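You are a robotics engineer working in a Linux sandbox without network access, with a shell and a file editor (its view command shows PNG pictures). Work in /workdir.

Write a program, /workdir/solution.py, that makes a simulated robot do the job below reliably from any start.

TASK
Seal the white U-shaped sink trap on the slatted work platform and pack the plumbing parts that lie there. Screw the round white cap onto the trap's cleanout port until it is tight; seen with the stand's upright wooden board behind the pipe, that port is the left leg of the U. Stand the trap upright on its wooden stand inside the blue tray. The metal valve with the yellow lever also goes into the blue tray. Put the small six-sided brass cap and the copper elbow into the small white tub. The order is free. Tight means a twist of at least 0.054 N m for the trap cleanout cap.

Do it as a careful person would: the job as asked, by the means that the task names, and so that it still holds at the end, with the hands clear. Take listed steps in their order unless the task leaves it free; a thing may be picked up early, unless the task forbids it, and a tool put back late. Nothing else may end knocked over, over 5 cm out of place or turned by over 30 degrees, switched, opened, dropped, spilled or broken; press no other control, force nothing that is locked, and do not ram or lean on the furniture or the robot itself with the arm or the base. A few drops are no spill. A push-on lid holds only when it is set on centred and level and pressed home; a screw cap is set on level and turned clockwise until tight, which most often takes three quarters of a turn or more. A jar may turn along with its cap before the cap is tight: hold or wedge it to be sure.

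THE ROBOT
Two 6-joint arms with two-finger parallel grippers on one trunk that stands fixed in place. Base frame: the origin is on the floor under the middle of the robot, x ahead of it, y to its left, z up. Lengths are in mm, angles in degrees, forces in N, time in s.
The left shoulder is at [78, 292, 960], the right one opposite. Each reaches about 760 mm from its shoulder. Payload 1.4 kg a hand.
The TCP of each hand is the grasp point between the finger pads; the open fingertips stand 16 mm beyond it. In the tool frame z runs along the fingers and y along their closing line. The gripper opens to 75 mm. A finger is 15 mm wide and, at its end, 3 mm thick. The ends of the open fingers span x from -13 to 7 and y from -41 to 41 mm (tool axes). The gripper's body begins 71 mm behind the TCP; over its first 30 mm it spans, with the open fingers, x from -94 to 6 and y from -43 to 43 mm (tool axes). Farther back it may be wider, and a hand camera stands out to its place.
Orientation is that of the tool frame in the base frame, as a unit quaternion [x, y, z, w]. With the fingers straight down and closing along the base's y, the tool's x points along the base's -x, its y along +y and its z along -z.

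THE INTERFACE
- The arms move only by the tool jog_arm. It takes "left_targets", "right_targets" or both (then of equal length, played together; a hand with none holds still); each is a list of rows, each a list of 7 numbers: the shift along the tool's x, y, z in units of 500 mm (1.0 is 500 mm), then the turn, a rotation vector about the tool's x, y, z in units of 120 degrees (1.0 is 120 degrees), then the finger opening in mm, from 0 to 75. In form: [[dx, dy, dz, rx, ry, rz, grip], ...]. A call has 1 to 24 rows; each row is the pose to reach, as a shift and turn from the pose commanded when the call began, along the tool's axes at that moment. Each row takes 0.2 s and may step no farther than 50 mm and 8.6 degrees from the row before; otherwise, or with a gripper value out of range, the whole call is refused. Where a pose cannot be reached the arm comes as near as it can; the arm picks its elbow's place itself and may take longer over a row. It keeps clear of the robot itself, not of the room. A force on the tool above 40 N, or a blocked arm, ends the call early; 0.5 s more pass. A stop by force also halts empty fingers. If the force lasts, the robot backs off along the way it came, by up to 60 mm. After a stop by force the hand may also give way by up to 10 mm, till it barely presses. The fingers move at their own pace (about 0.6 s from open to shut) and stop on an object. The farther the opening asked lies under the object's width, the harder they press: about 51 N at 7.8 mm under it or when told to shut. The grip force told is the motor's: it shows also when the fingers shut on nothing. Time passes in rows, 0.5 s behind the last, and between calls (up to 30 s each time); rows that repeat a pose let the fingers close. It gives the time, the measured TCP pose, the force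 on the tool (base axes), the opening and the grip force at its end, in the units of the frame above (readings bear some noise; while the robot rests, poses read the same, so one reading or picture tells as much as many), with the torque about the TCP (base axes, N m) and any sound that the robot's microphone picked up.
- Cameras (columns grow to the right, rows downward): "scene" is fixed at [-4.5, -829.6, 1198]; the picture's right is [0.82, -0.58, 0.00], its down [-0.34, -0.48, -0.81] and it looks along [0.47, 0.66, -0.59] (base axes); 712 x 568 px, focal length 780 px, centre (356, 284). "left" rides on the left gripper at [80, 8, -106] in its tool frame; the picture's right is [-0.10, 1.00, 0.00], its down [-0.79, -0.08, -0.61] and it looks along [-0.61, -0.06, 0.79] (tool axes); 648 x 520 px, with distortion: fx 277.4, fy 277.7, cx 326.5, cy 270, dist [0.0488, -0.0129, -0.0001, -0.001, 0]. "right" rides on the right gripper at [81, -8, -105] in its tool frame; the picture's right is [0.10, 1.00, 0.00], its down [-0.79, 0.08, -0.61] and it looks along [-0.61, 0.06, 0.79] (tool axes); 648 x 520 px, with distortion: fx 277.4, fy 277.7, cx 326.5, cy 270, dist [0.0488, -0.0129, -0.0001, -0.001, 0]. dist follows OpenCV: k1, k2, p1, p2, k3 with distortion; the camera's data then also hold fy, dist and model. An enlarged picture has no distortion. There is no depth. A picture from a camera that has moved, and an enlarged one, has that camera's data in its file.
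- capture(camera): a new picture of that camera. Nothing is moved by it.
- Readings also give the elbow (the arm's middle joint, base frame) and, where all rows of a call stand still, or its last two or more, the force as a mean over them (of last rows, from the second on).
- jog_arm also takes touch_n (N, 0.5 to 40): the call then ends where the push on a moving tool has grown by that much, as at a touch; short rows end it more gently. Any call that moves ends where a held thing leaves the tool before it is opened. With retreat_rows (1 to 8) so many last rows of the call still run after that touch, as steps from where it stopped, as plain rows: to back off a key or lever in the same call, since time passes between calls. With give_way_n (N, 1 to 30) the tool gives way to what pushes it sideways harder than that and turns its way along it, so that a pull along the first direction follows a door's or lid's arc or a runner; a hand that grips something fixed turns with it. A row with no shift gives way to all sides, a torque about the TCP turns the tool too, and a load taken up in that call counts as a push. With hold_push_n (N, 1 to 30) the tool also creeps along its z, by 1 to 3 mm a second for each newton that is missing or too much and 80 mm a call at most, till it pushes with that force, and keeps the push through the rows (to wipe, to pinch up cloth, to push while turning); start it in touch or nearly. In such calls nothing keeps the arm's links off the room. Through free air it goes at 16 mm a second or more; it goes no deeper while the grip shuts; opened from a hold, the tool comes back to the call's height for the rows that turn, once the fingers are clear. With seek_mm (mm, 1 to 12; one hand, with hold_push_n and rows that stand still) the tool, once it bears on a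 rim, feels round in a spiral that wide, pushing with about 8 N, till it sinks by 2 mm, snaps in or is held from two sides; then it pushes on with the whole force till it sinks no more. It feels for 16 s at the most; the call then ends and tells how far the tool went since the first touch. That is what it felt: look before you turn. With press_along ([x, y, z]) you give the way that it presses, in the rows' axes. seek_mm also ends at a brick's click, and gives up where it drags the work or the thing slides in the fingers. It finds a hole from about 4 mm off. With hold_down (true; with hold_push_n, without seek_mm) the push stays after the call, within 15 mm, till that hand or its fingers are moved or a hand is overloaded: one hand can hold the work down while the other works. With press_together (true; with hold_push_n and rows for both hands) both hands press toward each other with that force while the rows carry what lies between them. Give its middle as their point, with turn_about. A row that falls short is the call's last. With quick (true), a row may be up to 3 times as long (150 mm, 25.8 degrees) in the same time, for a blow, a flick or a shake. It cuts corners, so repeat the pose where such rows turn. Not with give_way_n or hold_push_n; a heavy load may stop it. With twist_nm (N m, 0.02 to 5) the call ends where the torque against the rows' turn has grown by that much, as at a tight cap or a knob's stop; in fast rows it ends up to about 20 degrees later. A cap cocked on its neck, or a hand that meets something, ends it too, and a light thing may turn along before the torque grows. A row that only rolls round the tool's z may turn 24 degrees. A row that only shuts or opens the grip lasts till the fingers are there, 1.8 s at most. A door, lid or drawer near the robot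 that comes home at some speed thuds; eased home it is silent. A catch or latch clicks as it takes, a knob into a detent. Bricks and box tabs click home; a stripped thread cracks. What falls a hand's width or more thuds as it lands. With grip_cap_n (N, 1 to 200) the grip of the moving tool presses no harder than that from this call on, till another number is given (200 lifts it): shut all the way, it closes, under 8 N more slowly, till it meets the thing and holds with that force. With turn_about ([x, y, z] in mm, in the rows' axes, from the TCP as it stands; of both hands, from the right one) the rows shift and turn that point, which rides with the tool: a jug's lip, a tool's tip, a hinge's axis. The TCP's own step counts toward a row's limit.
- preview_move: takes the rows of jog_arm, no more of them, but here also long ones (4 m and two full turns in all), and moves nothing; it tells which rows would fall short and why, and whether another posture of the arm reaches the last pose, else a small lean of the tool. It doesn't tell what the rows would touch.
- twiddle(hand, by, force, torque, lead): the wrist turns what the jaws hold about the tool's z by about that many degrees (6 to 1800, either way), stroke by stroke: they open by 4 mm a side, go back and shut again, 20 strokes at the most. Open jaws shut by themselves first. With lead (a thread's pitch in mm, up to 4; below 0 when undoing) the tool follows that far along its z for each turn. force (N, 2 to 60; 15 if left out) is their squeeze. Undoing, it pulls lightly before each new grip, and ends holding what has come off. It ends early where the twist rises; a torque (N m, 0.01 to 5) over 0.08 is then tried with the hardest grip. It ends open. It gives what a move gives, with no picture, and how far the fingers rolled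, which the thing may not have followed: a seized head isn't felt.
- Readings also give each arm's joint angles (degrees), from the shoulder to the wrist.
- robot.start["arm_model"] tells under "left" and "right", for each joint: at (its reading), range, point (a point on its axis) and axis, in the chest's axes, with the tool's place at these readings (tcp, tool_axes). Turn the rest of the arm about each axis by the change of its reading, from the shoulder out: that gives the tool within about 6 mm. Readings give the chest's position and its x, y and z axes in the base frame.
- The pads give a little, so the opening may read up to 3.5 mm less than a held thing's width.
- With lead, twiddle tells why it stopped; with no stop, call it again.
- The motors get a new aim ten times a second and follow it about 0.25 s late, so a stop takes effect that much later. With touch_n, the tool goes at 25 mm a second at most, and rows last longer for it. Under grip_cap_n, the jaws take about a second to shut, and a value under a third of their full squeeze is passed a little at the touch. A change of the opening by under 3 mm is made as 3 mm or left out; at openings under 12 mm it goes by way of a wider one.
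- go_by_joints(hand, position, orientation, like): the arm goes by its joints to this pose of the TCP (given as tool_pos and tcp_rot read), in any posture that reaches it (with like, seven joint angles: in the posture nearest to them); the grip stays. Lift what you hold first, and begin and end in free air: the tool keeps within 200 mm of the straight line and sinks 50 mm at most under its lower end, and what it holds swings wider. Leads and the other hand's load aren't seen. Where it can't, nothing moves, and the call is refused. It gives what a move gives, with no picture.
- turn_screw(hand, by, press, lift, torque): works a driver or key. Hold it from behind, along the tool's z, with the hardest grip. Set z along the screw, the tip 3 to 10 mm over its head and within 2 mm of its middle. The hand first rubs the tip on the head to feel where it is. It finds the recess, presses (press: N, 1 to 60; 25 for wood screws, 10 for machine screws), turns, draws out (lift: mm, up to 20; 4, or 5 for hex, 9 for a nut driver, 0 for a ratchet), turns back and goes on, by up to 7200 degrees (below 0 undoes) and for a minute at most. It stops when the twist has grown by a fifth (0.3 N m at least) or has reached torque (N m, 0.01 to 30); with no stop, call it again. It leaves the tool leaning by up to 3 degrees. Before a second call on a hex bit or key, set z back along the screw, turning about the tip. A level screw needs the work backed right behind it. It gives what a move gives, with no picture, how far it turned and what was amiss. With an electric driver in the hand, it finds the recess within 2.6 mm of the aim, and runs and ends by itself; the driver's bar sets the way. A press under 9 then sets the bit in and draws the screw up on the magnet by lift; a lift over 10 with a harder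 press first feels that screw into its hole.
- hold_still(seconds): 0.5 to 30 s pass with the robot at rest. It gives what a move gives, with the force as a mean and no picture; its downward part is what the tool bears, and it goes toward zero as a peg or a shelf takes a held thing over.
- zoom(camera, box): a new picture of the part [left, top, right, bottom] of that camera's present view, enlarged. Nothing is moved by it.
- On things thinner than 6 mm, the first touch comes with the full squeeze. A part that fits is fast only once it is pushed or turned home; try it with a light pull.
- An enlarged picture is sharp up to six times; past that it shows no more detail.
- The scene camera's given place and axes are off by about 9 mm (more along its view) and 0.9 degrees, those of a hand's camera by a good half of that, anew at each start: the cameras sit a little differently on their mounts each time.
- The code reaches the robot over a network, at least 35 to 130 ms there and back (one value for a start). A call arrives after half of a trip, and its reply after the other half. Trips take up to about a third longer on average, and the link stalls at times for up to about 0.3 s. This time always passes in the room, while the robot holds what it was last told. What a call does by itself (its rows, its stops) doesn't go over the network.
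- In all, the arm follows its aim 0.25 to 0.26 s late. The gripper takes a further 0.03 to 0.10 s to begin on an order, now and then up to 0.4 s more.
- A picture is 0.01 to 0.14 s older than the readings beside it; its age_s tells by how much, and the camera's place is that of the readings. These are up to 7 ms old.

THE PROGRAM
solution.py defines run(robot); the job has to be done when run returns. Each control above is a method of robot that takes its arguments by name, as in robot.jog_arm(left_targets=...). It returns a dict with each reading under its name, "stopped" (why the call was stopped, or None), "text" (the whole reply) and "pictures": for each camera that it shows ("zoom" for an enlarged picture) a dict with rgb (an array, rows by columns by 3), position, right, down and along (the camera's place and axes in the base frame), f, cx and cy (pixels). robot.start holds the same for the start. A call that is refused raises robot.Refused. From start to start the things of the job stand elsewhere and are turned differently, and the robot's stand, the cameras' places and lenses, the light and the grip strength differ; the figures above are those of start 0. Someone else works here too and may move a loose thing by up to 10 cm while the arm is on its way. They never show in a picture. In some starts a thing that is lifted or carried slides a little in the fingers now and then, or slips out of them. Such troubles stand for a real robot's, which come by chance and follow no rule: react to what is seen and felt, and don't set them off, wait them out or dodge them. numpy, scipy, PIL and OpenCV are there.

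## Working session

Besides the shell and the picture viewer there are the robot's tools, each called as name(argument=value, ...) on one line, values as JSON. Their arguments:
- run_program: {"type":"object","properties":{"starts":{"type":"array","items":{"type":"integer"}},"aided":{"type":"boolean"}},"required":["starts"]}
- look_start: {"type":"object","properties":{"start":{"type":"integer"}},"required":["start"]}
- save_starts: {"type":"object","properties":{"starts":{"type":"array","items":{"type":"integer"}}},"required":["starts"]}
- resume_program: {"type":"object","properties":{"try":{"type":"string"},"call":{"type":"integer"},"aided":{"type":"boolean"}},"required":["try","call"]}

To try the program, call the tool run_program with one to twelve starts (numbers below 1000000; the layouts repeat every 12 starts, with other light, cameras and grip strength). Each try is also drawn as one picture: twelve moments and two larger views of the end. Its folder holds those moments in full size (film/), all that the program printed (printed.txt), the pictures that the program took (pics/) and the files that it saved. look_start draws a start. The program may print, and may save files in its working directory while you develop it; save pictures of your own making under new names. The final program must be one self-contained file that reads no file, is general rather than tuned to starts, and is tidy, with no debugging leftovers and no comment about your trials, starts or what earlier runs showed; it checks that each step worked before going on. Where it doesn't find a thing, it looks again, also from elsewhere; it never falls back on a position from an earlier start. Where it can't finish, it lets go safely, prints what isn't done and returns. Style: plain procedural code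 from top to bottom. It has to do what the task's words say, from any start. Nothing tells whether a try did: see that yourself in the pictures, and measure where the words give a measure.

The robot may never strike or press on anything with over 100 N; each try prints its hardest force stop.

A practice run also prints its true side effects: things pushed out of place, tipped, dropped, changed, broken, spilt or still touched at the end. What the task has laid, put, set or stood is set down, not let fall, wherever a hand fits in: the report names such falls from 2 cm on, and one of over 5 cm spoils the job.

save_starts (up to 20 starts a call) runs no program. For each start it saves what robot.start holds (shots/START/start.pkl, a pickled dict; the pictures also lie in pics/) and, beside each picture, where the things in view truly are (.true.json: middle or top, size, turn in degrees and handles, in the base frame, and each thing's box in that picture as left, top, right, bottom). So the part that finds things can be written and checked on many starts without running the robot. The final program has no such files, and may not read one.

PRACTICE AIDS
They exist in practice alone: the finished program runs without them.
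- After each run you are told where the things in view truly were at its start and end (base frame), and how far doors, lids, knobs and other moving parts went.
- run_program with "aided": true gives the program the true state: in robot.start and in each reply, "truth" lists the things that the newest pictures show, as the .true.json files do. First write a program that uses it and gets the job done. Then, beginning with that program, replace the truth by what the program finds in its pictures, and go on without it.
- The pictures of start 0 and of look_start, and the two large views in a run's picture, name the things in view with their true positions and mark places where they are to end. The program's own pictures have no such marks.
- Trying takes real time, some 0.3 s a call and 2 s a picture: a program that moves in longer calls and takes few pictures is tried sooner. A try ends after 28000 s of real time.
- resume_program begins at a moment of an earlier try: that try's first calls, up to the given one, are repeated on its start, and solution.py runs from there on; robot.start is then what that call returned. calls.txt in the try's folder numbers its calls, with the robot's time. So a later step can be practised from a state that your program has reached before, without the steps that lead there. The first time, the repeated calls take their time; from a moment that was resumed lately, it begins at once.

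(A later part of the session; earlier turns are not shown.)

run_program(starts=[0,11], aided=true)

```text
start 0: the program ran to its end; ended at 310 s after 178 calls; force stops 0; side effects: p trap is still touched; picture: runs/011_start0/film.png
truly, at the start (base frame, mm): sink trap middle [451.0, -105.0, 565.0], turned -79.0 degrees; parts tray top [581.0, -391.0, 503.0], turned -78.0 degrees; brass test cap middle [356.0, 226.0, 510.0], turned 83.0 degrees; small white tub middle [636.0, 260.0, 525.0], turned 179.0 degrees; copper elbow middle [371.0, 144.0, 512.0], turned -54.0 degrees; ball valve middle [564.0, 124.0, 522.0], turned -19.0 degrees; parts tray middle [581.0, -391.0, 530.0], turned -78.0 degrees; trap cleanout cap middle [420.0, 30.0, 509.0], turned 0.0 degrees; ball valve lever middle [578.0, 119.0, 548.0], turned to 0.0 degrees (shut 90.0, open 0.0); work platform middle [503.0, -51.0, 460.0], turned 90.0 degrees
truly, at the end (base frame, mm): sink trap middle [445.0, -105.0, 596.0], turned 72.0 degrees; parts tray top [581.0, -391.0, 503.0], turned -78.0 degrees; brass test cap middle [356.0, 226.0, 510.0], turned 83.0 degrees; small white tub middle [636.0, 260.0, 525.0], turned 179.0 degrees; copper elbow middle [371.0, 144.0, 512.0], turned -54.0 degrees; ball valve middle [564.0, 124.0, 522.0], turned -19.0 degrees; parts tray middle [581.0, -391.0, 530.0], turned -78.0 degrees; work platform middle [503.0, -51.0, 460.0], turned 90.0 degrees; trap cleanout cap middle [602.0, -80.0, 509.0], turned -175.0 degrees; ball valve lever middle [578.0, 119.0, 548.0], turned to 0.0 degrees (shut 90.0, open 0.0)
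truly, parts that move: ball valve lever turns from 90 (shut) to 0 (open) degrees: 0 at the start, 0 to 0 on the way, 0 at the end
 86.   -0. ] 0 1.01
0.976578950881958
gripped [-80.9  88.7  22.1] -23  cap:[421, 31, 510],0,0 trap:[451, -105, 565],-79,0 [3. 2. 1.] [0.01, -0.01, 0.01] 49.2 22.8 {}
hold [ -1.1   2.   22.1  -0.1  -0.2 -22.4]
inhand [1.7 1.1 0.6 0.  0.  0.3] 0.7568486 0.696078431372549
trap [ 1.3 -0.7  0.2 -0.3 -0.1 -0.5] 0.9019534 0.8522167487684729
inhand [0.1 0.3 0.1 0.  0.  0.2] 0.83955926 0.6862745098039216
trap [-1.4  0.   0.2  0.1  0.   0.1] 0.8886287 0.7698019801980198
over port [-55.4 -42.2 163. ] -78  cap:[447, -100, 652],-56,1 trap:[451, -105, 565],-79,0
pushed [-52.7 -39.  149.8] -78  cap:[450, -98, 639],-56,0 trap:[451, -105, 565],-79,0 [-5.1 -3.4  6.3] [0.13, -0.02, 0.05] 49.2 22.4 {}
time_s: 66.6
left_tool_pos: [249.6, 420.8, 828.7]
left_tcp_rot: [-0.215, 0.977, 0.002, -0.002]
left_ft_force: [1.3, -0.5, 0.1]
left_mean force: [1.33, 0.41, -0.69]
left_wrist_torque: [0.06, 0.02, -0.0
turn 135 [-22.2 -36.7 149.1] 147  cap:[480, -96, 639],170,2 trap:[451, -105, 565],-79,0 [ 1.2 -1.9 13.4] [-0.27, 0.35, 0.18] 49.2 22.3 {}
turn 135 [-52.1 -31.1 135. ] 149  cap:[602, -80, 509],-175,0 trap:[452, -104, 565],-79,0 [3.4 2.4 9.8] [-0.21, -0.05, 0.05] 0.0 21.8 {}
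turn 135 [-55.1 -22.2 131.2] 151  cap:[602, -80, 509],-175,0 trap:[455, -79, 565],53,0 [ 1.6  1.8 10.2] [-0.17, -0.15, 0.2] 0.0 0.1 {}
turn 33.75 [-50.9 -35.8 129.5] -108  cap:[602, -80, 509],-175,0 trap:[444, -87, 565],-171,0 [-0.7  0.   4.2] [0.04, 0.06, 0.11] 0.0 19.0 {}
turn 33.75 [-56.1 -31.8 129.7] -141  cap:[602, -80, 509],-175,0 trap:[445, -87, 565],-172,0 [-6.  -3.6  9.4] [0.17, -0.08, 0.16] 0.0 19.4 {}
turn 33.75 [-54.5 -23.  130.2] -173  cap:[602, -80, 509],-175,0 trap:[449, -84, 565],-176,0 [-5.6 -0.6  9.5] [0.01, -0.23, 0.16] 0.0 18.7 {}
turn 33.75 [-49.2 -14.1 127.2] 154  cap:[602, -80, 509],-175,0 trap:[453, -78, 565],-179,0 [3.8 2.7 5.7] [-0.33, -0.19, 0.15] 0.0 19.0 {}
turn 33.75 [-47.  -45.9 128.5] -104  cap:[602, -80, 509],-175,0 trap:[462, -101, 565],-44,0 [-3.9 -0.5  7.8] [0.11, 0.04, 0.14] 0.0 38.8 {}
turn 33.75 [-51.6 -43.1 128. ] -137  cap:[602, -80, 509],-175,0 trap:[463, -100, 565],-45,0 [-9.5 -4.3 10.2] [0.11, -0.15, 0.12] 0.0 39.3 {}
turn 33.75 [-50.6 -33.  127.6] -169  cap:[602, -80, 509],-175,0 trap:[466, -97, 565],-49,0 [4.1 2.8 6.5] [-0.07, -0.18, 0.09] 0.0 40.0 {}
turn 33.75 [-41.5 -20.  127.8] 159  cap:[602, -80, 509],-175,0 trap:[472, -89, 565],-59,0 [3.1 3.5 6.7] [-0.32, -0.28, 0.14] 0.0 38.9 {}
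end [-54.9 -56.8 164.7] -66  cap:[602, -80, 509],-175,0 trap:[445, -105, 596],72,2

start 11: the program ran to its end; ended at 249 s after 44 calls; force stops 0; side effects: none; picture: runs/011_start11/film.png
truly, at the start (base frame, mm): sink trap middle [385.0, -116.0, 565.0], turned -12.0 degrees; parts tray top [479.0, -328.0, 503.0], turned 13.0 degrees; brass test cap middle [305.0, 124.0, 510.0], turned -97.0 degrees; small white tub middle [345.0, 264.0, 525.0], turned 0.0 degrees; copper elbow middle [335.0, 377.0, 513.0], turned 46.0 degrees; ball valve middle [549.0, 153.0, 522.0], turned 98.0 degrees; parts tray middle [479.0, -328.0, 530.0], turned 13.0 degrees; ball valve lever middle [547.0, 168.0, 548.0], turned to 0.0 degrees (shut 90.0, open 0.0); trap cleanout cap middle [370.0, 30.0, 509.0], turned 0.0 degrees; work platform middle [453.0, -51.0, 460.0], turned 90.0 degrees
truly, at the end (base frame, mm): sink trap middle [415.0, -102.0, 565.0], turned -24.0 degrees; parts tray top [479.0, -328.0, 503.0], turned 13.0 degrees; brass test cap middle [305.0, 124.0, 510.0], turned -97.0 degrees; small white tub middle [345.0, 264.0, 525.0], turned 0.0 degrees; copper elbow middle [335.0, 377.0, 513.0], turned 46.0 degrees; ball valve middle [549.0, 153.0, 522.0], turned 98.0 degrees; parts tray middle [479.0, -328.0, 530.0], turned 13.0 degrees; trap cleanout cap middle [408.0, -99.0, 643.0], turned 155.0 degrees; work platform middle [453.0, -51.0, 460.0], turned 90.0 degrees; ball valve lever middle [547.0, 168.0, 548.0], turned to 0.0 degrees (shut 90.0, open 0.0)
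truly, parts that move: ball valve lever turns from 90 (shut) to 0 (open) degrees: 0 at the start, 0 to 0 on the way, 0 at the end
0.6470588235294118
trap [-0.  -0.2  0.1  0.1 -0.1 -0.1] 0.84573245 0.8504672897196262
over port [-74.5 -48.9 163.1] -73  cap:[378, -116, 653],-6,0 trap:[385, -116, 565],-12,0
pushed [-74.8 -47.9 155.3] -73  cap:[378, -115, 646],-6,0 trap:[384, -117, 565],-15,0 [-4.9 -2.7  7.5] [0.24, -0.18, 0.04] 49.4 21.9 {}
time_s: 57.2
left_tool_pos: [249.0, 421.0, 828.8]
left_tcp_rot: [-0.216, 0.976, 0.003, -0.006]
left_ft_force: [1.4, 1.8, -0.8]
left_mean force: [1.25, 0.57, -0.54]
left_wrist_torque: [0.04, 0.02, -0.0
twiddled [-58.5 -34.8 144. ] 97  cap:[394, -97, 643],156,0 trap:[401, -100, 565],-25,0 [ 1.2  0.  -0.5] [-0.02, 0.02, 0.04] 75.0 0.1 {'fingers rolled': 205.0, 'strokes': 5}
time_s: 125.8
left_tool_pos: [249.0, 420.8, 829.0]
left_tcp_rot: [-0.217, 0.976, 0.002, -0.005]
left_ft_force: [1.3, 0.2, -0.4]
left_mean force: [0.52, 0.26, -0.58]
left_wrist_torque: [0.04, 0.01, 0.03]
left_opening: 75.0
left_finger_force: 0.1
left_joint angles: [-31.1, 10.3, 0.0, 130.1, 40.0, 90.4
twiddled [-54.7 -36.6 151.8] 108  cap:[397, -97, 643],157,0 trap:[404, -100, 565],-24,0 [1.8 0.5 0.4] [-0.17, -0.1, -0.06] 52.5 23.6 {'stopped': 'the arm has no room for the strokes', 'fingers rolled': 3.0, 'strokes': 3}
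time_s: 184.2
left_tool_pos: [248.6, 420.7, 829.3]
left_tcp_rot: [-0.217, 0.976, 0.002, -0.005]
left_ft_force: [0.1, 0.3, 0.1]
left_wrist_torque: [0.02, 0.02, 0.04]
left_opening: 75.0
left_finger_force: 0.0
left_joint angles: [-31.1, 10.3, 0.0, 130.1, 40.0, 90.4, -6.0]
left_elbow: [116.8, 335.0, 122
twiddled [-54.3 -37.3 135.9] 84  cap:[408, -99, 643],155,0 trap:[415, -102, 565],-24,0 [-0.8  0.5  1.1] [-0.03, 0.07, 0.0] 75.0 0.1 {'fingers rolled': 3.0, 'strokes': 3}
time_s: 246.6
left_tool_pos: [248.5, 420.8, 829.3]
left_tcp_rot: [-0.217, 0.976, 0.002, -0.005]
left_ft_force: [-0.2, 0.8, -1.0]
left_mean force: [0.07, -0.16, 0.18]
left_wrist_torque: [-0.02, 0.03, 0.0]
left_opening: 75.0
left_finger_force: 0.1
left_joint angles: [-31.1, 10.3, 0.0, 130.1, 40.0, 90.
Traceback (most recent call last):
  File "solution.py", line 852, in run
    try: _run(rec)
         ~~~~^^^^^
  File "solution.py", line 829, in run
    arm['command'] = None; set_grip(robot, h, 70); move(robot, h, shift(0, 0, 40) @ tool_pose(h)); look(robot, h); tell(robot, 'end')
                                                   ~~~~^^^^^^^^^^^^^^^^^^^^^^^^^^^^^^^^^^^^^^^^^^
  File "solution.py", line 720, in move
    raise Trouble(f"the {hand} arm cannot reach")
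<run_path>.Trouble: the right arm cannot reach
```

```bash
cd /workdir; ls; ls src dev runs; wc -l src/*; cat src/a_geometry.py
```

```text
dev
m.png
m0.png
m1.png
m2.png
mleft0.png
mleft1.png
mright0.png
mright1.png
pics
runs
shots
solution.py
src
start0
dev:
e1.py
e2.py
e3.py
fing.py
fing2.py
hook.py
kin.py
kin0.py
lag.py
load.py
mod0.py
mont.py
mv.py
poses.pkl
t1.py
t2.py
t3.py
t4.py
t5.py
t6.py
t7.py
t8.py
util.py
v1.py
v2.py
v3.py
v4.py
v5.py
v6.py
v7.py
v8.py
v9.py
vis0.py
x1.py
zooms.pkl

runs:
002_start0
003_start0
003_start3
004_start0
005_start4
006_start0
007_start0
008_start0
009_start0
010_start0
011_start0
011_start11

src:
a_geometry.py
b_vision.py
c_arm.py
  281 src/a_geometry.py
  334 src/b_vision.py
  155 src/c_arm.py
  770 total
"""Cap the sink trap and pack the plumbing parts.

Poses are 4x4 matrices in the platform's frame: the origin is in the middle of its
top, x runs across the slats away from the robot, z is up. Units are mm and degrees.
Every hand picture is matched to the slats, which corrects the arm's own readings.
"""
import cv2
import numpy as np
from numpy.linalg import inv, norm
from scipy.spatial import ConvexHull
from scipy.spatial.transform import Rotation

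SIDE = {"left": 1, "right": -1}
ARMS = {}    # hand -> calibration and present state
THINGS = {}  # name -> pose where it was last seen


class Trouble(Exception):
    """A step did not work."""


# ---------------------------------------------------------------- geometry

def shift(x, y, z):
    offset = np.stack(np.broadcast_arrays(x, y, z), -1)
    pose = np.tile(np.eye(4), offset.shape[:-1] + (1, 1))
    pose[..., :3, 3] = offset
    return pose


def turn(axis, degrees):
    angle = np.radians(degrees)
    i, j = ("xyz".index(axis) + 1) % 3, ("xyz".index(axis) + 2) % 3
    pose = np.tile(np.eye(4), np.shape(angle) + (1, 1))
    pose[..., i, i] = pose[..., j, j] = np.cos(angle)
    pose[..., j, i], pose[..., i, j] = np.sin(angle), -np.sin(angle)
    return pose


def motion(vector):
    """Pose of a shift and a rotation vector."""
    vector = np.asarray(vector, float)
    pose = shift(vector[..., 0], vector[..., 1], vector[..., 2])
    pose[..., :3, :3] = Rotation.from_rotvec(vector[..., 3:6], degrees=True).as_matrix()
    return pose


def between(first, second):
    """Shift and rotation vector from one pose to another, in the axes of the first."""
    step = inv(first) @ second
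    spin = Rotation.from_matrix(step[..., :3, :3]).as_rotvec(degrees=True)
    return np.concatenate([step[..., :3, 3], spin], -1)


def apply(pose, points):
    return points @ np.swapaxes(pose[..., :3, :3], -1, -2) + pose[..., None, :3, 3]


def grid(*axes):
    """All combinations of the given values, one flat array for each axis."""
    return [values.ravel() for values in np.meshgrid(*axes, indexing="ij")]


def unit(vectors):
    return vectors / np.maximum(norm(vectors, axis=-1, keepdims=True), 1e-9)


def ramp(value, low, high):
    return np.clip((value - low) / (high - low), 0, 1)


# ---------------------------------------------------------------- shapes

def box(x, y, z):
    return np.stack(grid(x, y, z), -1).astype(float)


def prism(sides, radius, z, x=0, phase=0):
    angle, height = grid(np.radians(phase + 360 * np.arange(sides) / sides), z)
    return np.stack([x + radius * np.cos(angle), radius * np.sin(angle), height], -1)


def rounded_box(half_x, half_y, radius, z):
    corners = prism(16, radius, z, phase=11.25)
    return corners + np.sign(corners) * [half_x - radius, half_y - radius, 0]


def laid(points, z):
    """An upright shape laid along x with its axis at height z."""
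    return points[:, [2, 0, 1]] + [0, 0, z]


def bend(radius, bore, angles):
    """Convex pieces of a pipe that curves round the z axis."""
    ring = prism(16, bore, [0], x=radius)[:, [0, 2, 1]]
    rings = apply(turn("z", angles), ring)
    return [np.vstack(pair) for pair in zip(rings, rings[1:])]


def inside(planes, points, margin):
    return (points @ planes[:, :3].T + planes[:, 3] < margin).all(-1)


def make_shape(parts, spacing, **facts):
    """Edge samples and bounding planes of a list of (convex part, colour)."""
    hulls = [ConvexHull(corners) for corners, _ in parts]
    planes = [np.unique(hull.equations.round(4), axis=0) for hull in hulls]
    points, directions, faces, joined = [], [], [], []
    for hull, (corners, colour) in zip(hulls, parts):
        first = len(points)
        for face, corner in zip(*grid(range(len(hull.simplices)), range(3))):
            pair = hull.equations[[face, hull.neighbors[face, corner]]]
            if face < hull.neighbors[face, corner] and pair[0, :3] @ pair[1, :3] < 0.9999:
                start, end = corners[np.delete(hull.simplices[face], corner)]
                count = max(1, round(norm(end - start) / spacing))
                points += [start + (end - start) * (k + 0.5) / count for k in range(count)]
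                directions += [unit(end - start)] * count
                faces += [pair] * count
        seams = np.zeros(len(points) - first, bool)
        for other, (other_corners, other_colour) in zip(planes, parts):
            if other_corners is not corners and other_colour == colour:
                seams |= inside(other, np.array(points[first:]), 0.2)
        joined += list(seams)
    keep = ~np.array(joined)
    return dict(parts=parts, planes=planes, points=np.array(points)[keep],
                directions=np.array(directions)[keep], faces=np.array(faces)[keep], **facts)


def hidden(shape, eye, points):
    """Which points lie behind a part of the shape, seen from the eye."""
    behind = np.zeros(len(points), bool)
    for planes in shape["planes"]:
        near = points @ planes[:, :3].T + planes[:, 3] + 0.4
        far = planes[:, :3] @ eye + planes[:, 3] + 0.4
        crossing = near / np.where(abs(near - far) < 1e-9, 1e-9, near - far)
        enter = np.where(near > far, crossing, 0).max(1).clip(0)
        behind |= enter < np.where(near <= far, crossing, 1).min(1)
    return behind


def outline(shape, eye):
    """Points and directions of the silhouette and the sharp edges seen from the eye."""
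    faces = shape["faces"]
    facing = faces[..., :3] @ eye + faces[..., 3] > 0
    sharp = (faces[:, 0, :3] * faces[:, 1, :3]).sum(-1) < 0.45
    chosen = np.flatnonzero((facing[:, 0] != facing[:, 1]) | (facing.all(1) & sharp))
    chosen = chosen[~hidden(shape, eye, shape["points"][chosen])]
    return shape["points"][chosen], shape["directions"][chosen]


def container_shape(half_x, half_y, height, wall, colour, spacing):
    parts = [(rounded_box(half_x, half_y, 6, (0, height)), colour),
             (rounded_box(half_x - wall, half_y - wall, 3, (height - 0.2, height + 0.05)), "hollow")]
    return make_shape(parts, spacing, colour=colour, band=(3, height - 3), repeat=180,
                      room=(half_x - wall, half_y - wall))


def trap_shape():
    parts = [(box((-77.5, 62.5), (-50, 50), (0, 10)), "wood"),
             (box((-37, 77.5), (22.5, 32.5), (10, 84)), "wood")]
    for x, socket in ((PORT_X, (90, PORT_Z)), (47.5, (95, 120))):
        parts += [(prism(24, 21, socket, x), "white"),
                  (prism(24, 18.8, (socket[1] - 0.2, socket[1] + 0.05), x), "hollow"),
                  (prism(16, 19, (57, socket[0]), x), "white"),
                  (box((x - 23, x + 23), (-22.5, 22.5), (67, 75)), "clamp")]
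    for piece in bend(27.5, 19, np.arange(180, 361, 30)):
        parts.append((piece[:, [0, 2, 1]] + [20, 0, 57], "white"))
    return make_shape(parts, 4, colour="white", band=(96, 118), repeat=360)


def valve_shape():
    ball = np.vstack([prism(16, 17.5 * np.sqrt(1 - k * k), [23.5 * k]) for k in np.linspace(-0.75, 0.75, 7)])
    parts = [(laid(prism(6, 15.7, (17.5 * end, 42.5 * end), phase=30), 17.8), "yellow") for end in (-1, 1)]
    parts += [(laid(ball, 17.8), "steel"), (prism(12, 8, (30, 46)), "steel"), (prism(6, 5.8, (46, 52)), "steel"),
              (rounded_box(14, 8.6, 4, (48, 53)) + [28, 0, 0], "yellow")]
    return make_shape(parts, 2.5, colour="yellow", band=(14, 26), repeat=360)


def elbow_shape():
    socket = laid(prism(16, 12.5, (-24, -11.2)), 12.5) + [0, 11.2, 0]
    neck = laid(prism(16, 11.9, (-11.2, -3.8)), 12.5) + [0, 11.2, 0]
    pieces = [socket, socket[:, [1, 0, 2]], neck, neck[:, [1, 0, 2]]]
    pieces += [piece + [-3.8, -3.8, 12.5] for piece in bend(15, 11.9, np.arange(0, 91, 30))]
    return make_shape([(piece, "copper") for piece in pieces], 2.5, colour="copper", band=(10, 15), repeat=360)


PORT_X, PORT_Z = -7.5, 130  # mouth of the cleanout port on the trap
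CAP_HEIGHT = 18
SHAPES = {
    "tray": container_shape(119.5, 79.5, 60, 4, "blue", 6),
    "tub": container_shape(49.5, 39.5, 50, 3, "white", 4),
    "trap": trap_shape(),
    "valve": valve_shape(),
    "elbow": elbow_shape(),
    "white cap": make_shape([(prism(8, 27, (0, CAP_HEIGHT)), "white")], 2.5, colour="white", band=(2, 16), repeat=45),
    "brass cap": make_shape([(prism(6, 14.7, (0, 20), phase=30), "yellow")], 2, colour="yellow", band=(2, 18),
                            repeat=60),
}
SLATS, SLAT_HALF, PLATFORM_HALF = 48.6 * np.arange(-3, 4), 18.8, (165, 500)

# One finger in the tool's axes, y counted from its pad.
FINGER_OUTLINE = np.array([[7.7, 21.9, -51.5], [7, 6.4, -12.9], [6.5, 1.9, 14.6], [4.6, 0, 16], [-5.7, 0, 15.9],
                           [-18.1, -0.2, 0.6], [-32, 0.7, -15.5], [-49.2, 1.6, -36.4]])
FINGER = [np.vstack([box((-5.7, 6.5), (0, 2), [16]), box((-30, 7), (0, 6.4), [-13])]),
          np.vstack([box((-30, 7), (0, 6.4), [-13]), box((-62, 8), (0, 22), [-51]), box((-72, 8), (0, 23), [-62])]),
          box((-94, 8), (0, 23), (-71, -62))]


def gripper_parts(opening):
    fingers = [(part + [0, opening / 2, 0]) * [1, side, 1] for part in FINGER for side in (-1, 1)]
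    return fingers + [box((-94, 10), (-43, 43), (-115, -66))]


# ---------------------------------------------------------------- kinematics

JOINT_LOW = np.array([-110, -86, 17, -86.5, -86, -116.5])
JOINT_HIGH = np.array([110, 116, 168, 86.5, 86, 116.5])

# An arm's calibration: pose of its base, joint offsets, sag under gravity, and present play.
CALIBRATION_GUESS = np.r_[np.zeros(12), 0, 0, 0, 0.8, 0.3, 0, np.zeros(6)]
CALIBRATION_SPREAD = np.r_[80, 5, 15, 1.2, 1.2, 2.5, 0.1, 2, 2, 2.5, 2, 2, 0.01, 0.5, 0.5, 0.5, 0.3, 0.01,
                           0.05, 0.12, 0.15, 0.25, 0.25, 0.3]


def chain(joints):
    """Pose of the TCP relative to the arm's base."""
    yaw, shoulder, elbow, pitch, swing, roll = np.moveaxis(joints, -1, 0)
    return (turn("z", yaw) @ shift(20, 0, 0) @ turn("y", shoulder - 90) @ shift(264, 0, 0) @ turn("y", elbow)
            @ shift(245, 0, 60) @ turn("y", pitch) @ shift(74, 0, 0) @ turn("z", swing) @ turn("y", 90)
            @ turn("z", roll) @ shift(44, 0, 166.3))


def unchain(pose):
    """Joint angles for a pose relative to the arm's base; NaN beyond the arm's length."""
    wrist = pose @ [-44, 0, -166.3, 1]
    yaw = np.degrees(np.arctan2(wrist[..., 1], wrist[..., 0]))
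    axes = turn("z", -yaw) @ pose
    swing = np.arcsin(np.clip(axes[..., 1, 2], -1, 1))
    dip = np.arctan2(-axes[..., 2, 2], axes[..., 0, 2])
    roll = np.arctan2(axes[..., 1, 0], axes[..., 1, 1])
    out = np.hypot(wrist[..., 0], wrist[..., 1]) - 20 - 74 * np.cos(dip)
    up = wrist[..., 2] + 74 * np.sin(dip)
    forearm = np.hypot(245, 60)
    cosine = (out ** 2 + up ** 2 - 264 ** 2 - forearm ** 2) / (2 * 264 * forearm)
    fold = np.arccos(np.where(abs(cosine) <= 1, cosine, np.nan))
    rise = np.arctan2(up, out) + np.arctan2(forearm * np.sin(fold), 264 + forearm * cosine)
    elbow = fold + np.arctan2(60, 245)
    return np.degrees(np.stack([np.radians(yaw), np.pi / 2 - rise, elbow, dip + rise - elbow, swing, roll], -1))


def joint_error(joints, calibration):
    """True joint angles less the read ones."""
    _, shoulder, elbow, pitch, swing, _ = np.moveaxis(np.radians(joints), -1, 0)
    load = np.sin(np.stack([0 * swing, shoulder, shoulder + elbow, shoulder + elbow + pitch, -swing, 0 * swing], -1))
    return calibration[..., 6:12] + calibration[..., 12:18] * load + calibration[..., 18:]


def true_pose(joints, calibration):
    return motion(calibration[..., :6]) @ chain(joints + joint_error(joints, calibration))


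def tool_pose(hand):
    return true_pose(ARMS[hand]["joints"], ARMS[hand]["calibration"])


def joints_for(hand, pose):
    """The readings at which the TCP truly has this pose."""
    calibration = ARMS[hand]["calibration"]
    joints = unchain(inv(motion(calibration[:6])) @ pose)
    return joints - joint_error(joints - joint_error(joints, calibration), calibration)


def slack(joints):
    """Degrees left to the nearest joint limit; negative where the pose cannot be reached."""
    return np.nan_to_num(np.minimum(joints - JOINT_LOW, JOINT_HIGH - joints).min(-1), nan=-99)


def pointing(position, yaw, tilt=0):
    """Tool pose with the fingers down, their tips swung out toward yaw by tilt."""
    return shift(*position) @ turn("z", yaw) @ turn("y", 180 - np.asarray(tilt, float))
```

```bash
cd /workdir; cat src/b_vision.py
```

```text
# ---------------------------------------------------------------- pictures

def sample(image, pixels):
    flat = pixels.reshape(-1, 2).astype(np.float32)
    table = np.zeros((len(flat) // 512 + 1, 512, 2), np.float32)
    table.reshape(-1, 2)[:len(flat)] = flat
    values = cv2.remap(image, table, None, cv2.INTER_LINEAR).reshape(-1, *image.shape[2:])
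    return values[:len(flat)].reshape(pixels.shape[:-1] + image.shape[2:])


def project(view, pose, points):
    """Pixels of points whose frame has this pose in the camera's axes."""
    local = apply(pose, points)
    return local[..., :2] / np.maximum(local[..., 2:], 5) * view["focal"] + view["centre"]


def paint(image, view, pose, parts, value, rim=0):
    """Fill the silhouettes of convex parts."""
    for corners in parts:
        if apply(pose, corners)[:, 2].min() > 5:
            hull = cv2.convexHull(project(view, pose, corners).round().astype(np.int32))
            cv2.fillConvexPoly(image, hull, value)
            if rim:
                cv2.polylines(image, [hull], True, value, 2 * rim)


def make_view(picture):
    """The undistorted picture with the images that edges are sought in."""
    focal = np.array([picture["f"], picture.get("fy", picture["f"])])
    centre = np.array([picture["cx"], picture["cy"]])
    lens = np.array([[focal[0], 0, centre[0]], [0, focal[1], centre[1]], [0, 0, 1]])
    distortion = np.array(picture.get("dist", np.zeros(5)), float)
    rgb = np.asarray(picture["rgb"], np.float32)
    valid = cv2.undistort(np.ones(rgb.shape[:2], np.float32), lens, distortion)
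    rgb = cv2.GaussianBlur(cv2.undistort(rgb, lens, distortion), (0, 0), 0.6)
    warmth = rgb[..., 0] - 0.7 * rgb[..., 2]
    return dict(focal=focal, centre=centre, tone=np.log(rgb + 4), dark=-np.log(rgb.mean(2) + 10),
                warmth=warmth / max(np.percentile(warmth, 90), 10),
                clear=cv2.erode(valid, np.ones((7, 7), np.uint8), borderValue=0).round())


def contrast(image, pixels, normals, gap=0.8):
    """Step across an edge: signed in a grey image, its size in a colour image."""
    step = sample(image, pixels - gap * normals) - sample(image, pixels + gap * normals)
    return step if image.ndim == 2 else norm(step, axis=-1)


def edge_pixels(view, pose, points, directions):
    pixels = project(view, pose, points)
    along = unit(project(view, pose, points + 0.1 * directions) - pixels)
    return pixels, along[..., ::-1] * [-1, 1]


def nearest_edges(image, pixels, normals, reach, faint):
    """How far along each normal the picture's edge lies, and whether there is one."""
    steps = np.linspace(-1, 1, 25)
    strength = contrast(image, pixels[:, None] + (reach[:, None] * steps)[..., None] * normals[:, None],
                        normals[:, None])
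    rows = np.arange(len(pixels))
    peak = (strength[:, 1:-1] >= strength[:, :-2]) & (strength[:, 1:-1] > strength[:, 2:])
    merit = np.minimum(strength, 3 * faint + 0.2 * strength) * np.exp(-steps ** 2)
    best = np.where(peak, merit[:, 1:-1], -9).argmax(1) + 1
    before, top, after = (strength[rows, best + k] for k in (-1, 0, 1))
    fine = np.clip(0.5 * (before - after) / np.minimum(before - 2 * top + after, -1e-6), -1, 1)
    return reach * (steps[best] + fine / 12), peak.any(1) & (top > faint)


def fit_edges(view, image, faint, model, placing, state, prior, reaches, noise):
    """Adjust a state till the model's edges lie on the picture's.

    placing(state) is the model's pose in the camera's axes, model(pose) its edges, and prior the
    expected state with its information matrix. Returns the state, its information, and the offset
    in pixels of each edge point in view (9 where no edge is found).
    """
    expected, information = prior
    known, offsets = information, np.zeros(0)
    for reach in reaches:
        pose = placing(state)
        points, directions = model(pose)
        pixels, normals = edge_pixels(view, pose, points, directions)
        seen = sample(view["clear"], pixels) > 0.99
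        if seen.sum() < 8:
            return state, information, np.zeros(0)
        points, pixels, normals = points[seen], pixels[seen], normals[seen]
        reach = np.clip(reach * view["focal"][0] / apply(pose, points)[:, 2], 2.5, 24)
        offsets, found = nearest_edges(image, pixels, normals, reach, faint)
        targets = pixels + offsets[:, None] * normals
        for _ in range(3):
            probes = state + np.vstack([0 * state, 1e-3 * np.eye(len(state))])
            misses = ((project(view, placing(probes), points) - targets) * normals).sum(-1)
            slopes = (misses[1:] - misses[0]) / 1e-3
            weighted = slopes * found / (noise * (1 + (misses[0] / (0.35 * reach)) ** 2)) ** 2
            known = weighted @ slopes.T + information
            state = state - np.linalg.solve(known, weighted @ misses[0] + information @ (state - expected))
        offsets = np.where(found, abs(misses[0]), 9)
    return state, known, offsets


def prior_of(expected, spread):
    return np.asarray(expected, float), np.diag(1 / np.square(spread))


# ---------------------------------------------------------------- calibration

def finger_edges(opening):
    points, directions = [], []
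    for side in (-1, 1):
        corners = ((FINGER_OUTLINE + [0, opening / 2, 0]) * [1, side, 1])[::side]
        for start, end in zip(corners, corners[1:]):
            for share in np.linspace(0.15, 0.85, int(norm(end - start) / 3) + 1):
                points.append(start + share * (end - start))
                directions.append(unit(end - start))
    return np.array(points), np.array(directions)


def calibrate_mount(hand, view):
    """Find where the camera sits on the gripper from the outline of the open fingers."""
    arm = ARMS[hand]
    edges = finger_edges(arm["opening"])
    sideways = np.arange(-15, 15.1, 1.5)
    shifts = np.stack(grid(sideways, sideways, np.arange(-36, 36.1, 3), [0], [0], [0]), -1)

    def placing(state):
        return motion(state) @ inv(arm["mount"])

    normals = edge_pixels(view, placing(np.zeros(6)), *edges)[1]
    merit = np.clip(contrast(view["dark"], project(view, placing(shifts), edges[0]), normals, 2.5), -0.5, 0.5)
    state, _, offsets = fit_edges(view, view["dark"], 0.1, lambda pose: edges, placing, shifts[merit.mean(1).argmax()],
                                  prior_of(np.zeros(6), [4, 4, 10, 0.35, 0.35, 0.35]), (2, 1.5, 1, 1), 0.7)
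    if (offsets < 0.7).sum() < 0.6 * len(edges[0]):
        raise Trouble(f"the {hand} fingers are not recognised in their picture")
    arm["mount"] = inv(placing(state))


def slat_edges(camera_x):
    """The long edges of the slats, directed so that the wood lies on the same side of each."""
    slat, side, y = grid(SLATS, (-1, 1), np.arange(-492, 493, 8))
    depth = np.where(side * (camera_x - slat) > 0, 2, 1)  # a rounded edge shows lower on the camera's side
    return np.stack([slat + side * SLAT_HALF, y, -depth], -1), np.outer(side, [0, 1, 0])


def search_platform(view, camera):
    """Rough camera pose over the slats, for a camera known to some degrees and a platform somewhere ahead."""
    slopes = np.stack([cv2.Sobel(view["warmth"], cv2.CV_32F, *order) for order in ((1, 0), (0, 1))], -1)
    size = norm(slopes, axis=-1) * view["clear"]
    rows, columns = np.nonzero(size > np.percentile(size, 90))
    pixels, across = np.stack([columns, rows], -1)[::4], unit(slopes[rows, columns])[::4]
    rays, beside, ahead = (np.c_[(p - view["centre"]) / view["focal"], np.ones(len(p))] @ camera[:3, :3].T
                           for p in (pixels, pixels + across[:, ::-1] * [-1, 1], pixels + across))
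    planes = unit(np.cross(rays, beside))
    useful = (abs(planes[:, 1]) < 0.2) & (unit(rays)[:, 2] < -0.3)
    rays, rising = rays[useful], np.sign(((ahead - rays) * planes).sum(-1) * planes[:, 0])[useful]
    slat, side = grid(SLATS, (-1, 1))
    comb = np.exp(-0.5 * ((np.arange(-200, 201, 2)[:, None] - slat - side * SLAT_HALF) / 2.5) ** 2) @ -side
    tilts = np.arange(-7, 7.1, 1.75)
    best = -np.inf, camera
    for spin in motion(np.stack(grid([0], [0], [0], tilts, tilts, np.arange(-7, 7.1, 0.875)), -1)):
        x = camera[0, 3] - camera[2, 3] * (rays @ spin[0, :3]) / (rays @ spin[2, :3])
        votes = np.correlate(np.bincount(np.clip(x / 2 + 176.5, 0, 352).astype(int), rising, 353)[1:-1], comb)
        if votes.max() > best[0]:
            place = camera[:3, 3] - [2 * votes.argmax() - 150, 0, 0]
            best = votes.max(), shift(*place) @ spin @ shift(*-camera[:3, 3]) @ camera
    return best[1]


def platform_middle(view, camera):
    """The x and y of the middle of the slats, for a camera that may be out by whole slats and along them."""
    xs, ys = (SLATS[1] - SLATS[0]) * np.arange(-5, 6), np.arange(-800, 801, 4)
    slat, y, side = grid(xs, ys, (-1, 1))
    pixels, normals = edge_pixels(view, inv(camera), np.stack([slat + side * SLAT_HALF, y, 0 * y - 1], -1),
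                                  np.outer(side, [0, 1, 0]))
    steps = np.clip(contrast(view["warmth"], pixels, normals, 1.2), -0.1, 0.1) - 0.015
    votes = (steps * sample(view["clear"], pixels)).reshape(len(xs), len(ys), 2).sum(-1)
    votes = cv2.blur(votes, (PLATFORM_HALF[1] // 2 + 1, len(SLATS)), borderType=cv2.BORDER_CONSTANT)
    i, j = np.unravel_index(votes.argmax(), votes.shape)
    return xs[i], ys[j]


def align(hand, view):
    """Match the picture to the slats, update the arm's calibration and set the view's camera pose."""
    arm = ARMS[hand]
    expected, doubt = arm["calibration"].copy(), arm["doubt"].copy()
    expected[18:] = doubt[18:] = doubt[:, 18:] = 0
    doubt[18:, 18:] = np.diag(CALIBRATION_SPREAD[18:] ** 2)
    doubt[:3, :3] += np.eye(3) * 0.1

    def placing(state):
        return inv(true_pose(arm["joints"], state) @ arm["mount"])

    def fit(state):
        state, known, offsets = fit_edges(view, view["warmth"], 0.08, lambda pose: slat_edges(inv(pose)[0, 3]),
                                          placing, state, (expected, inv(doubt)), (14, 8, 4, 3), 3)
        return state, known, (offsets < 0.8).sum() > max(40, 0.45 * (offsets < 9).sum())

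    state, known, view["aligned"] = fit(expected)
    if not arm["aligned"]:
        camera = inv(placing(expected))
        rough = search_platform(view, camera) @ inv(camera) @ motion(expected[:6])
        state, known, view["aligned"] = fit(np.r_[between(np.eye(4), rough), expected[6:]])
        if view["aligned"]:
            state[:2] -= platform_middle(view, inv(placing(state)))
            expected[1] = state[1]
            state, known, view["aligned"] = fit(state)
    if view["aligned"]:
        arm.update(calibration=state, doubt=inv(known), aligned=True)
    view["camera"] = tool_pose(hand) @ arm["mount"]


# ---------------------------------------------------------------- finding things

RARITY = dict(white=0, blue=0.7, yellow=1, copper=1)  # how surely a colour belongs to a thing


def add_colours(view):
    """How much each pixel looks like each material (0 to 1), judged against the platform's wood."""
    slat, x, y = grid(SLATS, (-10, 0, 10), np.arange(-490, 491, 4))
    pixels = project(view, inv(view["camera"]), np.stack([slat + x, y, 0 * y], -1))
    wood = sample(view["tone"], pixels[sample(view["clear"], pixels) > 0.99])
    tone = view["tone"]
    if len(wood):
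        order = np.argsort(wood[:, 0] - wood[:, 2])
        tone = tone - np.median(wood[order[len(order) // 4:]], axis=0)
    red, green, blue = cv2.split(cv2.GaussianBlur(tone, (0, 0), 0.8))
    red, blue = red - green, blue - green
    cool = (blue - red) / 2
    view["colours"] = dict(
        white=ramp(cool, 0.05, 0.11) * ramp(cool, 0.33, 0.26) * ramp(green, -1.1, -0.7),
        blue=ramp(cool, 0.22, 0.34) * ramp(green, -2, -1.6),
        yellow=ramp(-blue - red, 0.04, 0.16) * ramp(-blue, 0.06, 0.16),
        copper=ramp(red + 0.4 * blue, 0.03, 0.09) * ramp(green, -1.6, -1.1))


def corners_of(name):
    return [corners for corners, _ in SHAPES[name]["parts"]]


def add_edge_maps(view):
    """For each of eight level directions, how much an edge of that direction lies near each pixel."""
    right, down = (cv2.Sobel(view["tone"], cv2.CV_32F, *order, scale=0.25) for order in ((1, 0), (0, 1)))
    xx, xy, yy = (cv2.GaussianBlur(product.sum(2), (0, 0), 0.7) for product in (right ** 2, right * down, down ** 2))
    angle = 0.5 * np.arctan2(2 * xy, xx - yy)
    rows, columns = np.indices(angle.shape)
    offset = (columns - view["centre"][0]) * np.cos(angle) + (rows - view["centre"][1]) * np.sin(angle)
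    planes = np.stack([np.cos(angle), np.sin(angle), -offset / view["focal"][0]], -1) @ view["camera"][:3, :3].T
    heading = np.arctan2(planes[..., 0], -planes[..., 1])
    strength = ramp(np.sqrt(np.hypot(xx - yy, 2 * xy)), 0.05, 0.16) * (1 - 0.5 * np.sin(heading) ** 60)
    width = 2 * int(np.clip(2.7 * view["focal"][0] / view["camera"][2, 3], 1, 4)) + 1
    spread = cv2.getStructuringElement(cv2.MORPH_ELLIPSE, (width, width))
    maps = [cv2.dilate((strength * np.cos(heading - k * np.pi / 8) ** 8).astype(np.float32), spread) for k in range(8)]
    view["edge maps"] = np.stack(maps, -1)


def candidates(view, name, count, area):
    """Upright poses within an area (x range, y range) that best match the picture's edges and colours."""
    shape, cell = SHAPES[name], 3
    points, directions = outline(shape, np.array([1.0, 1, 5000]))
    keep = np.flatnonzero(abs(directions[:, 2]) < 0.5)
    keep = keep[::len(keep) // 80 + 1]
    points, directions = points[keep], directions[keep]
    heights, level = np.unique(5 * np.round(points[:, 2] / 5), return_inverse=True)
    radius = norm(points[:, :2], axis=1).max() + 8
    pad = int(radius / cell) + 2
    xs, ys = (np.arange(low - pad * cell, high + pad * cell, cell) for low, high in area)

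    def layer(image, z):
        pixels = project(view, inv(view["camera"]), np.stack(grid(xs, ys, [z]), -1))
        clear = sample(view["clear"], pixels)[:, None]
        values = sample(image, pixels).reshape(len(pixels), -1) * clear + 0.4 * (1 - clear)
        return values.T.reshape(-1, len(xs), len(ys))

    colour = np.min([layer(view["colours"][shape["colour"]], z) for z in shape["band"]], axis=0)
    layers = np.vstack([layer(view["edge maps"], z) for z in heights] + [colour])
    windows = np.lib.stride_tricks.sliding_window_view((250 * layers).astype(np.uint8),
                                                       (len(xs) - 2 * pad, len(ys) - 2 * pad), (1, 2))
    spots = np.stack(grid(*[np.linspace(-radius, radius, 13)] * 2, [np.mean(shape["band"])]), -1)
    spots = spots[norm(spots[:, :2], axis=1) <= radius]
    coloured = [planes for planes, part in zip(shape["planes"], shape["parts"]) if part[1] == shape["colour"]]
    body, near = (np.any([inside(planes, spots, margin) for planes in coloured], axis=0) for margin in (-1, 2))
    weights = body / body.sum() - RARITY[shape["colour"]] * ~near / (~near).sum()
    spots, weights = spots[weights != 0], weights[weights != 0].astype(np.float32)
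    yaws = np.linspace(0, shape["repeat"], int(shape["repeat"] * radius / 380) + 1, endpoint=False)
    merits = []
    for yaw in yaws:
        i, j = (apply(turn("z", yaw), points)[:, :2] / cell + pad).round().astype(int).T
        heading = np.round((np.degrees(np.arctan2(directions[:, 1], directions[:, 0])) + yaw) / 22.5).astype(int)
        edges = windows[8 * level + heading % 8, i, j].sum(0, dtype=np.uint16) / len(i)
        i, j = (apply(turn("z", yaw), spots)[:, :2] / cell + pad).round().astype(int).T
        tint = np.tensordot(weights, windows[-1, i, j], 1) * (0.25 + RARITY[shape["colour"]])
        merits.append((edges + tint) / 250)
    merits, poses = np.array(merits), []
    while len(poses) < count and merits.max() > 0.6:
        k, i, j = np.unravel_index(merits.argmax(), merits.shape)
        poses.append(shift(xs[i + pad], ys[j + pad], 0) @ turn("z", yaws[k]))
        alike = abs((yaws - yaws[k] + shape["repeat"] / 2) % shape["repeat"] - shape["repeat"] / 2) <= 25
        merits[alike, max(i - 3, 0):i + 4, max(j - 3, 0):j + 4] = 0
    return poses


def fit_thing(view, name, pose, spread, reaches, frame=None):
    """Fit a thing's pose, letting it move by about spread in the given frame (its own by default).

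    Returns the pose, how well the picture bears it out (0 to 1), and the share of it that is in view.
    """
    shape = SHAPES[name]
    frame = pose if frame is None else frame

    def placing(state):
        return inv(view["camera"]) @ frame @ motion(state) @ inv(frame) @ pose

    def model(local):
        return outline(shape, inv(local)[:3, 3])

    likeness, rarity = view["colours"][shape["colour"]], RARITY[shape["colour"]]
    image = np.dstack([view["tone"] * (1 - 0.5 * rarity), likeness * (0.1 + 0.4 * rarity)])
    local = placing(fit_edges(view, image, 0.06, model, placing, np.zeros(6), prior_of(np.zeros(6), spread),
                              reaches, 1.5)[0])
    pixels, normals = edge_pixels(view, local, *model(local))
    seen = sample(view["clear"], pixels) > 0.99
    area = np.zeros_like(view["clear"])
    for corners, colour in sorted(shape["parts"], key=lambda part: -norm(apply(local, part[0]).mean(0))):
        if colour != "hollow":
            paint(area, view, local, [corners], int(colour == shape["colour"]))
    if seen.sum() < 8 or not (area * view["clear"]).any():
        return pose, 0, 0
    pixels, normals = pixels[seen], normals[seen]
    across = np.max([contrast(image, pixels + step * normals, normals) for step in (-0.8, 0, 0.8)], axis=0)
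    along = contrast(image, pixels, normals[:, ::-1] * [-1, 1])
    edges = ramp(across, 0.03, 0.12) * ramp(along / (across + 0.01), 0.65, 0.3)
    width = 2 * int(5 * view["focal"][0] / norm(local[:3, 3])) + 3
    ring = cv2.dilate(area, np.ones((width, width), np.uint8)) - area
    within, around = (np.average(likeness, weights=part * view["clear"] + 1e-9) for part in (area, ring))
    return view["camera"] @ local, edges.mean() * ramp(within - rarity * around, 0, 0.5 + 0.4 * rarity), seen.mean()
```

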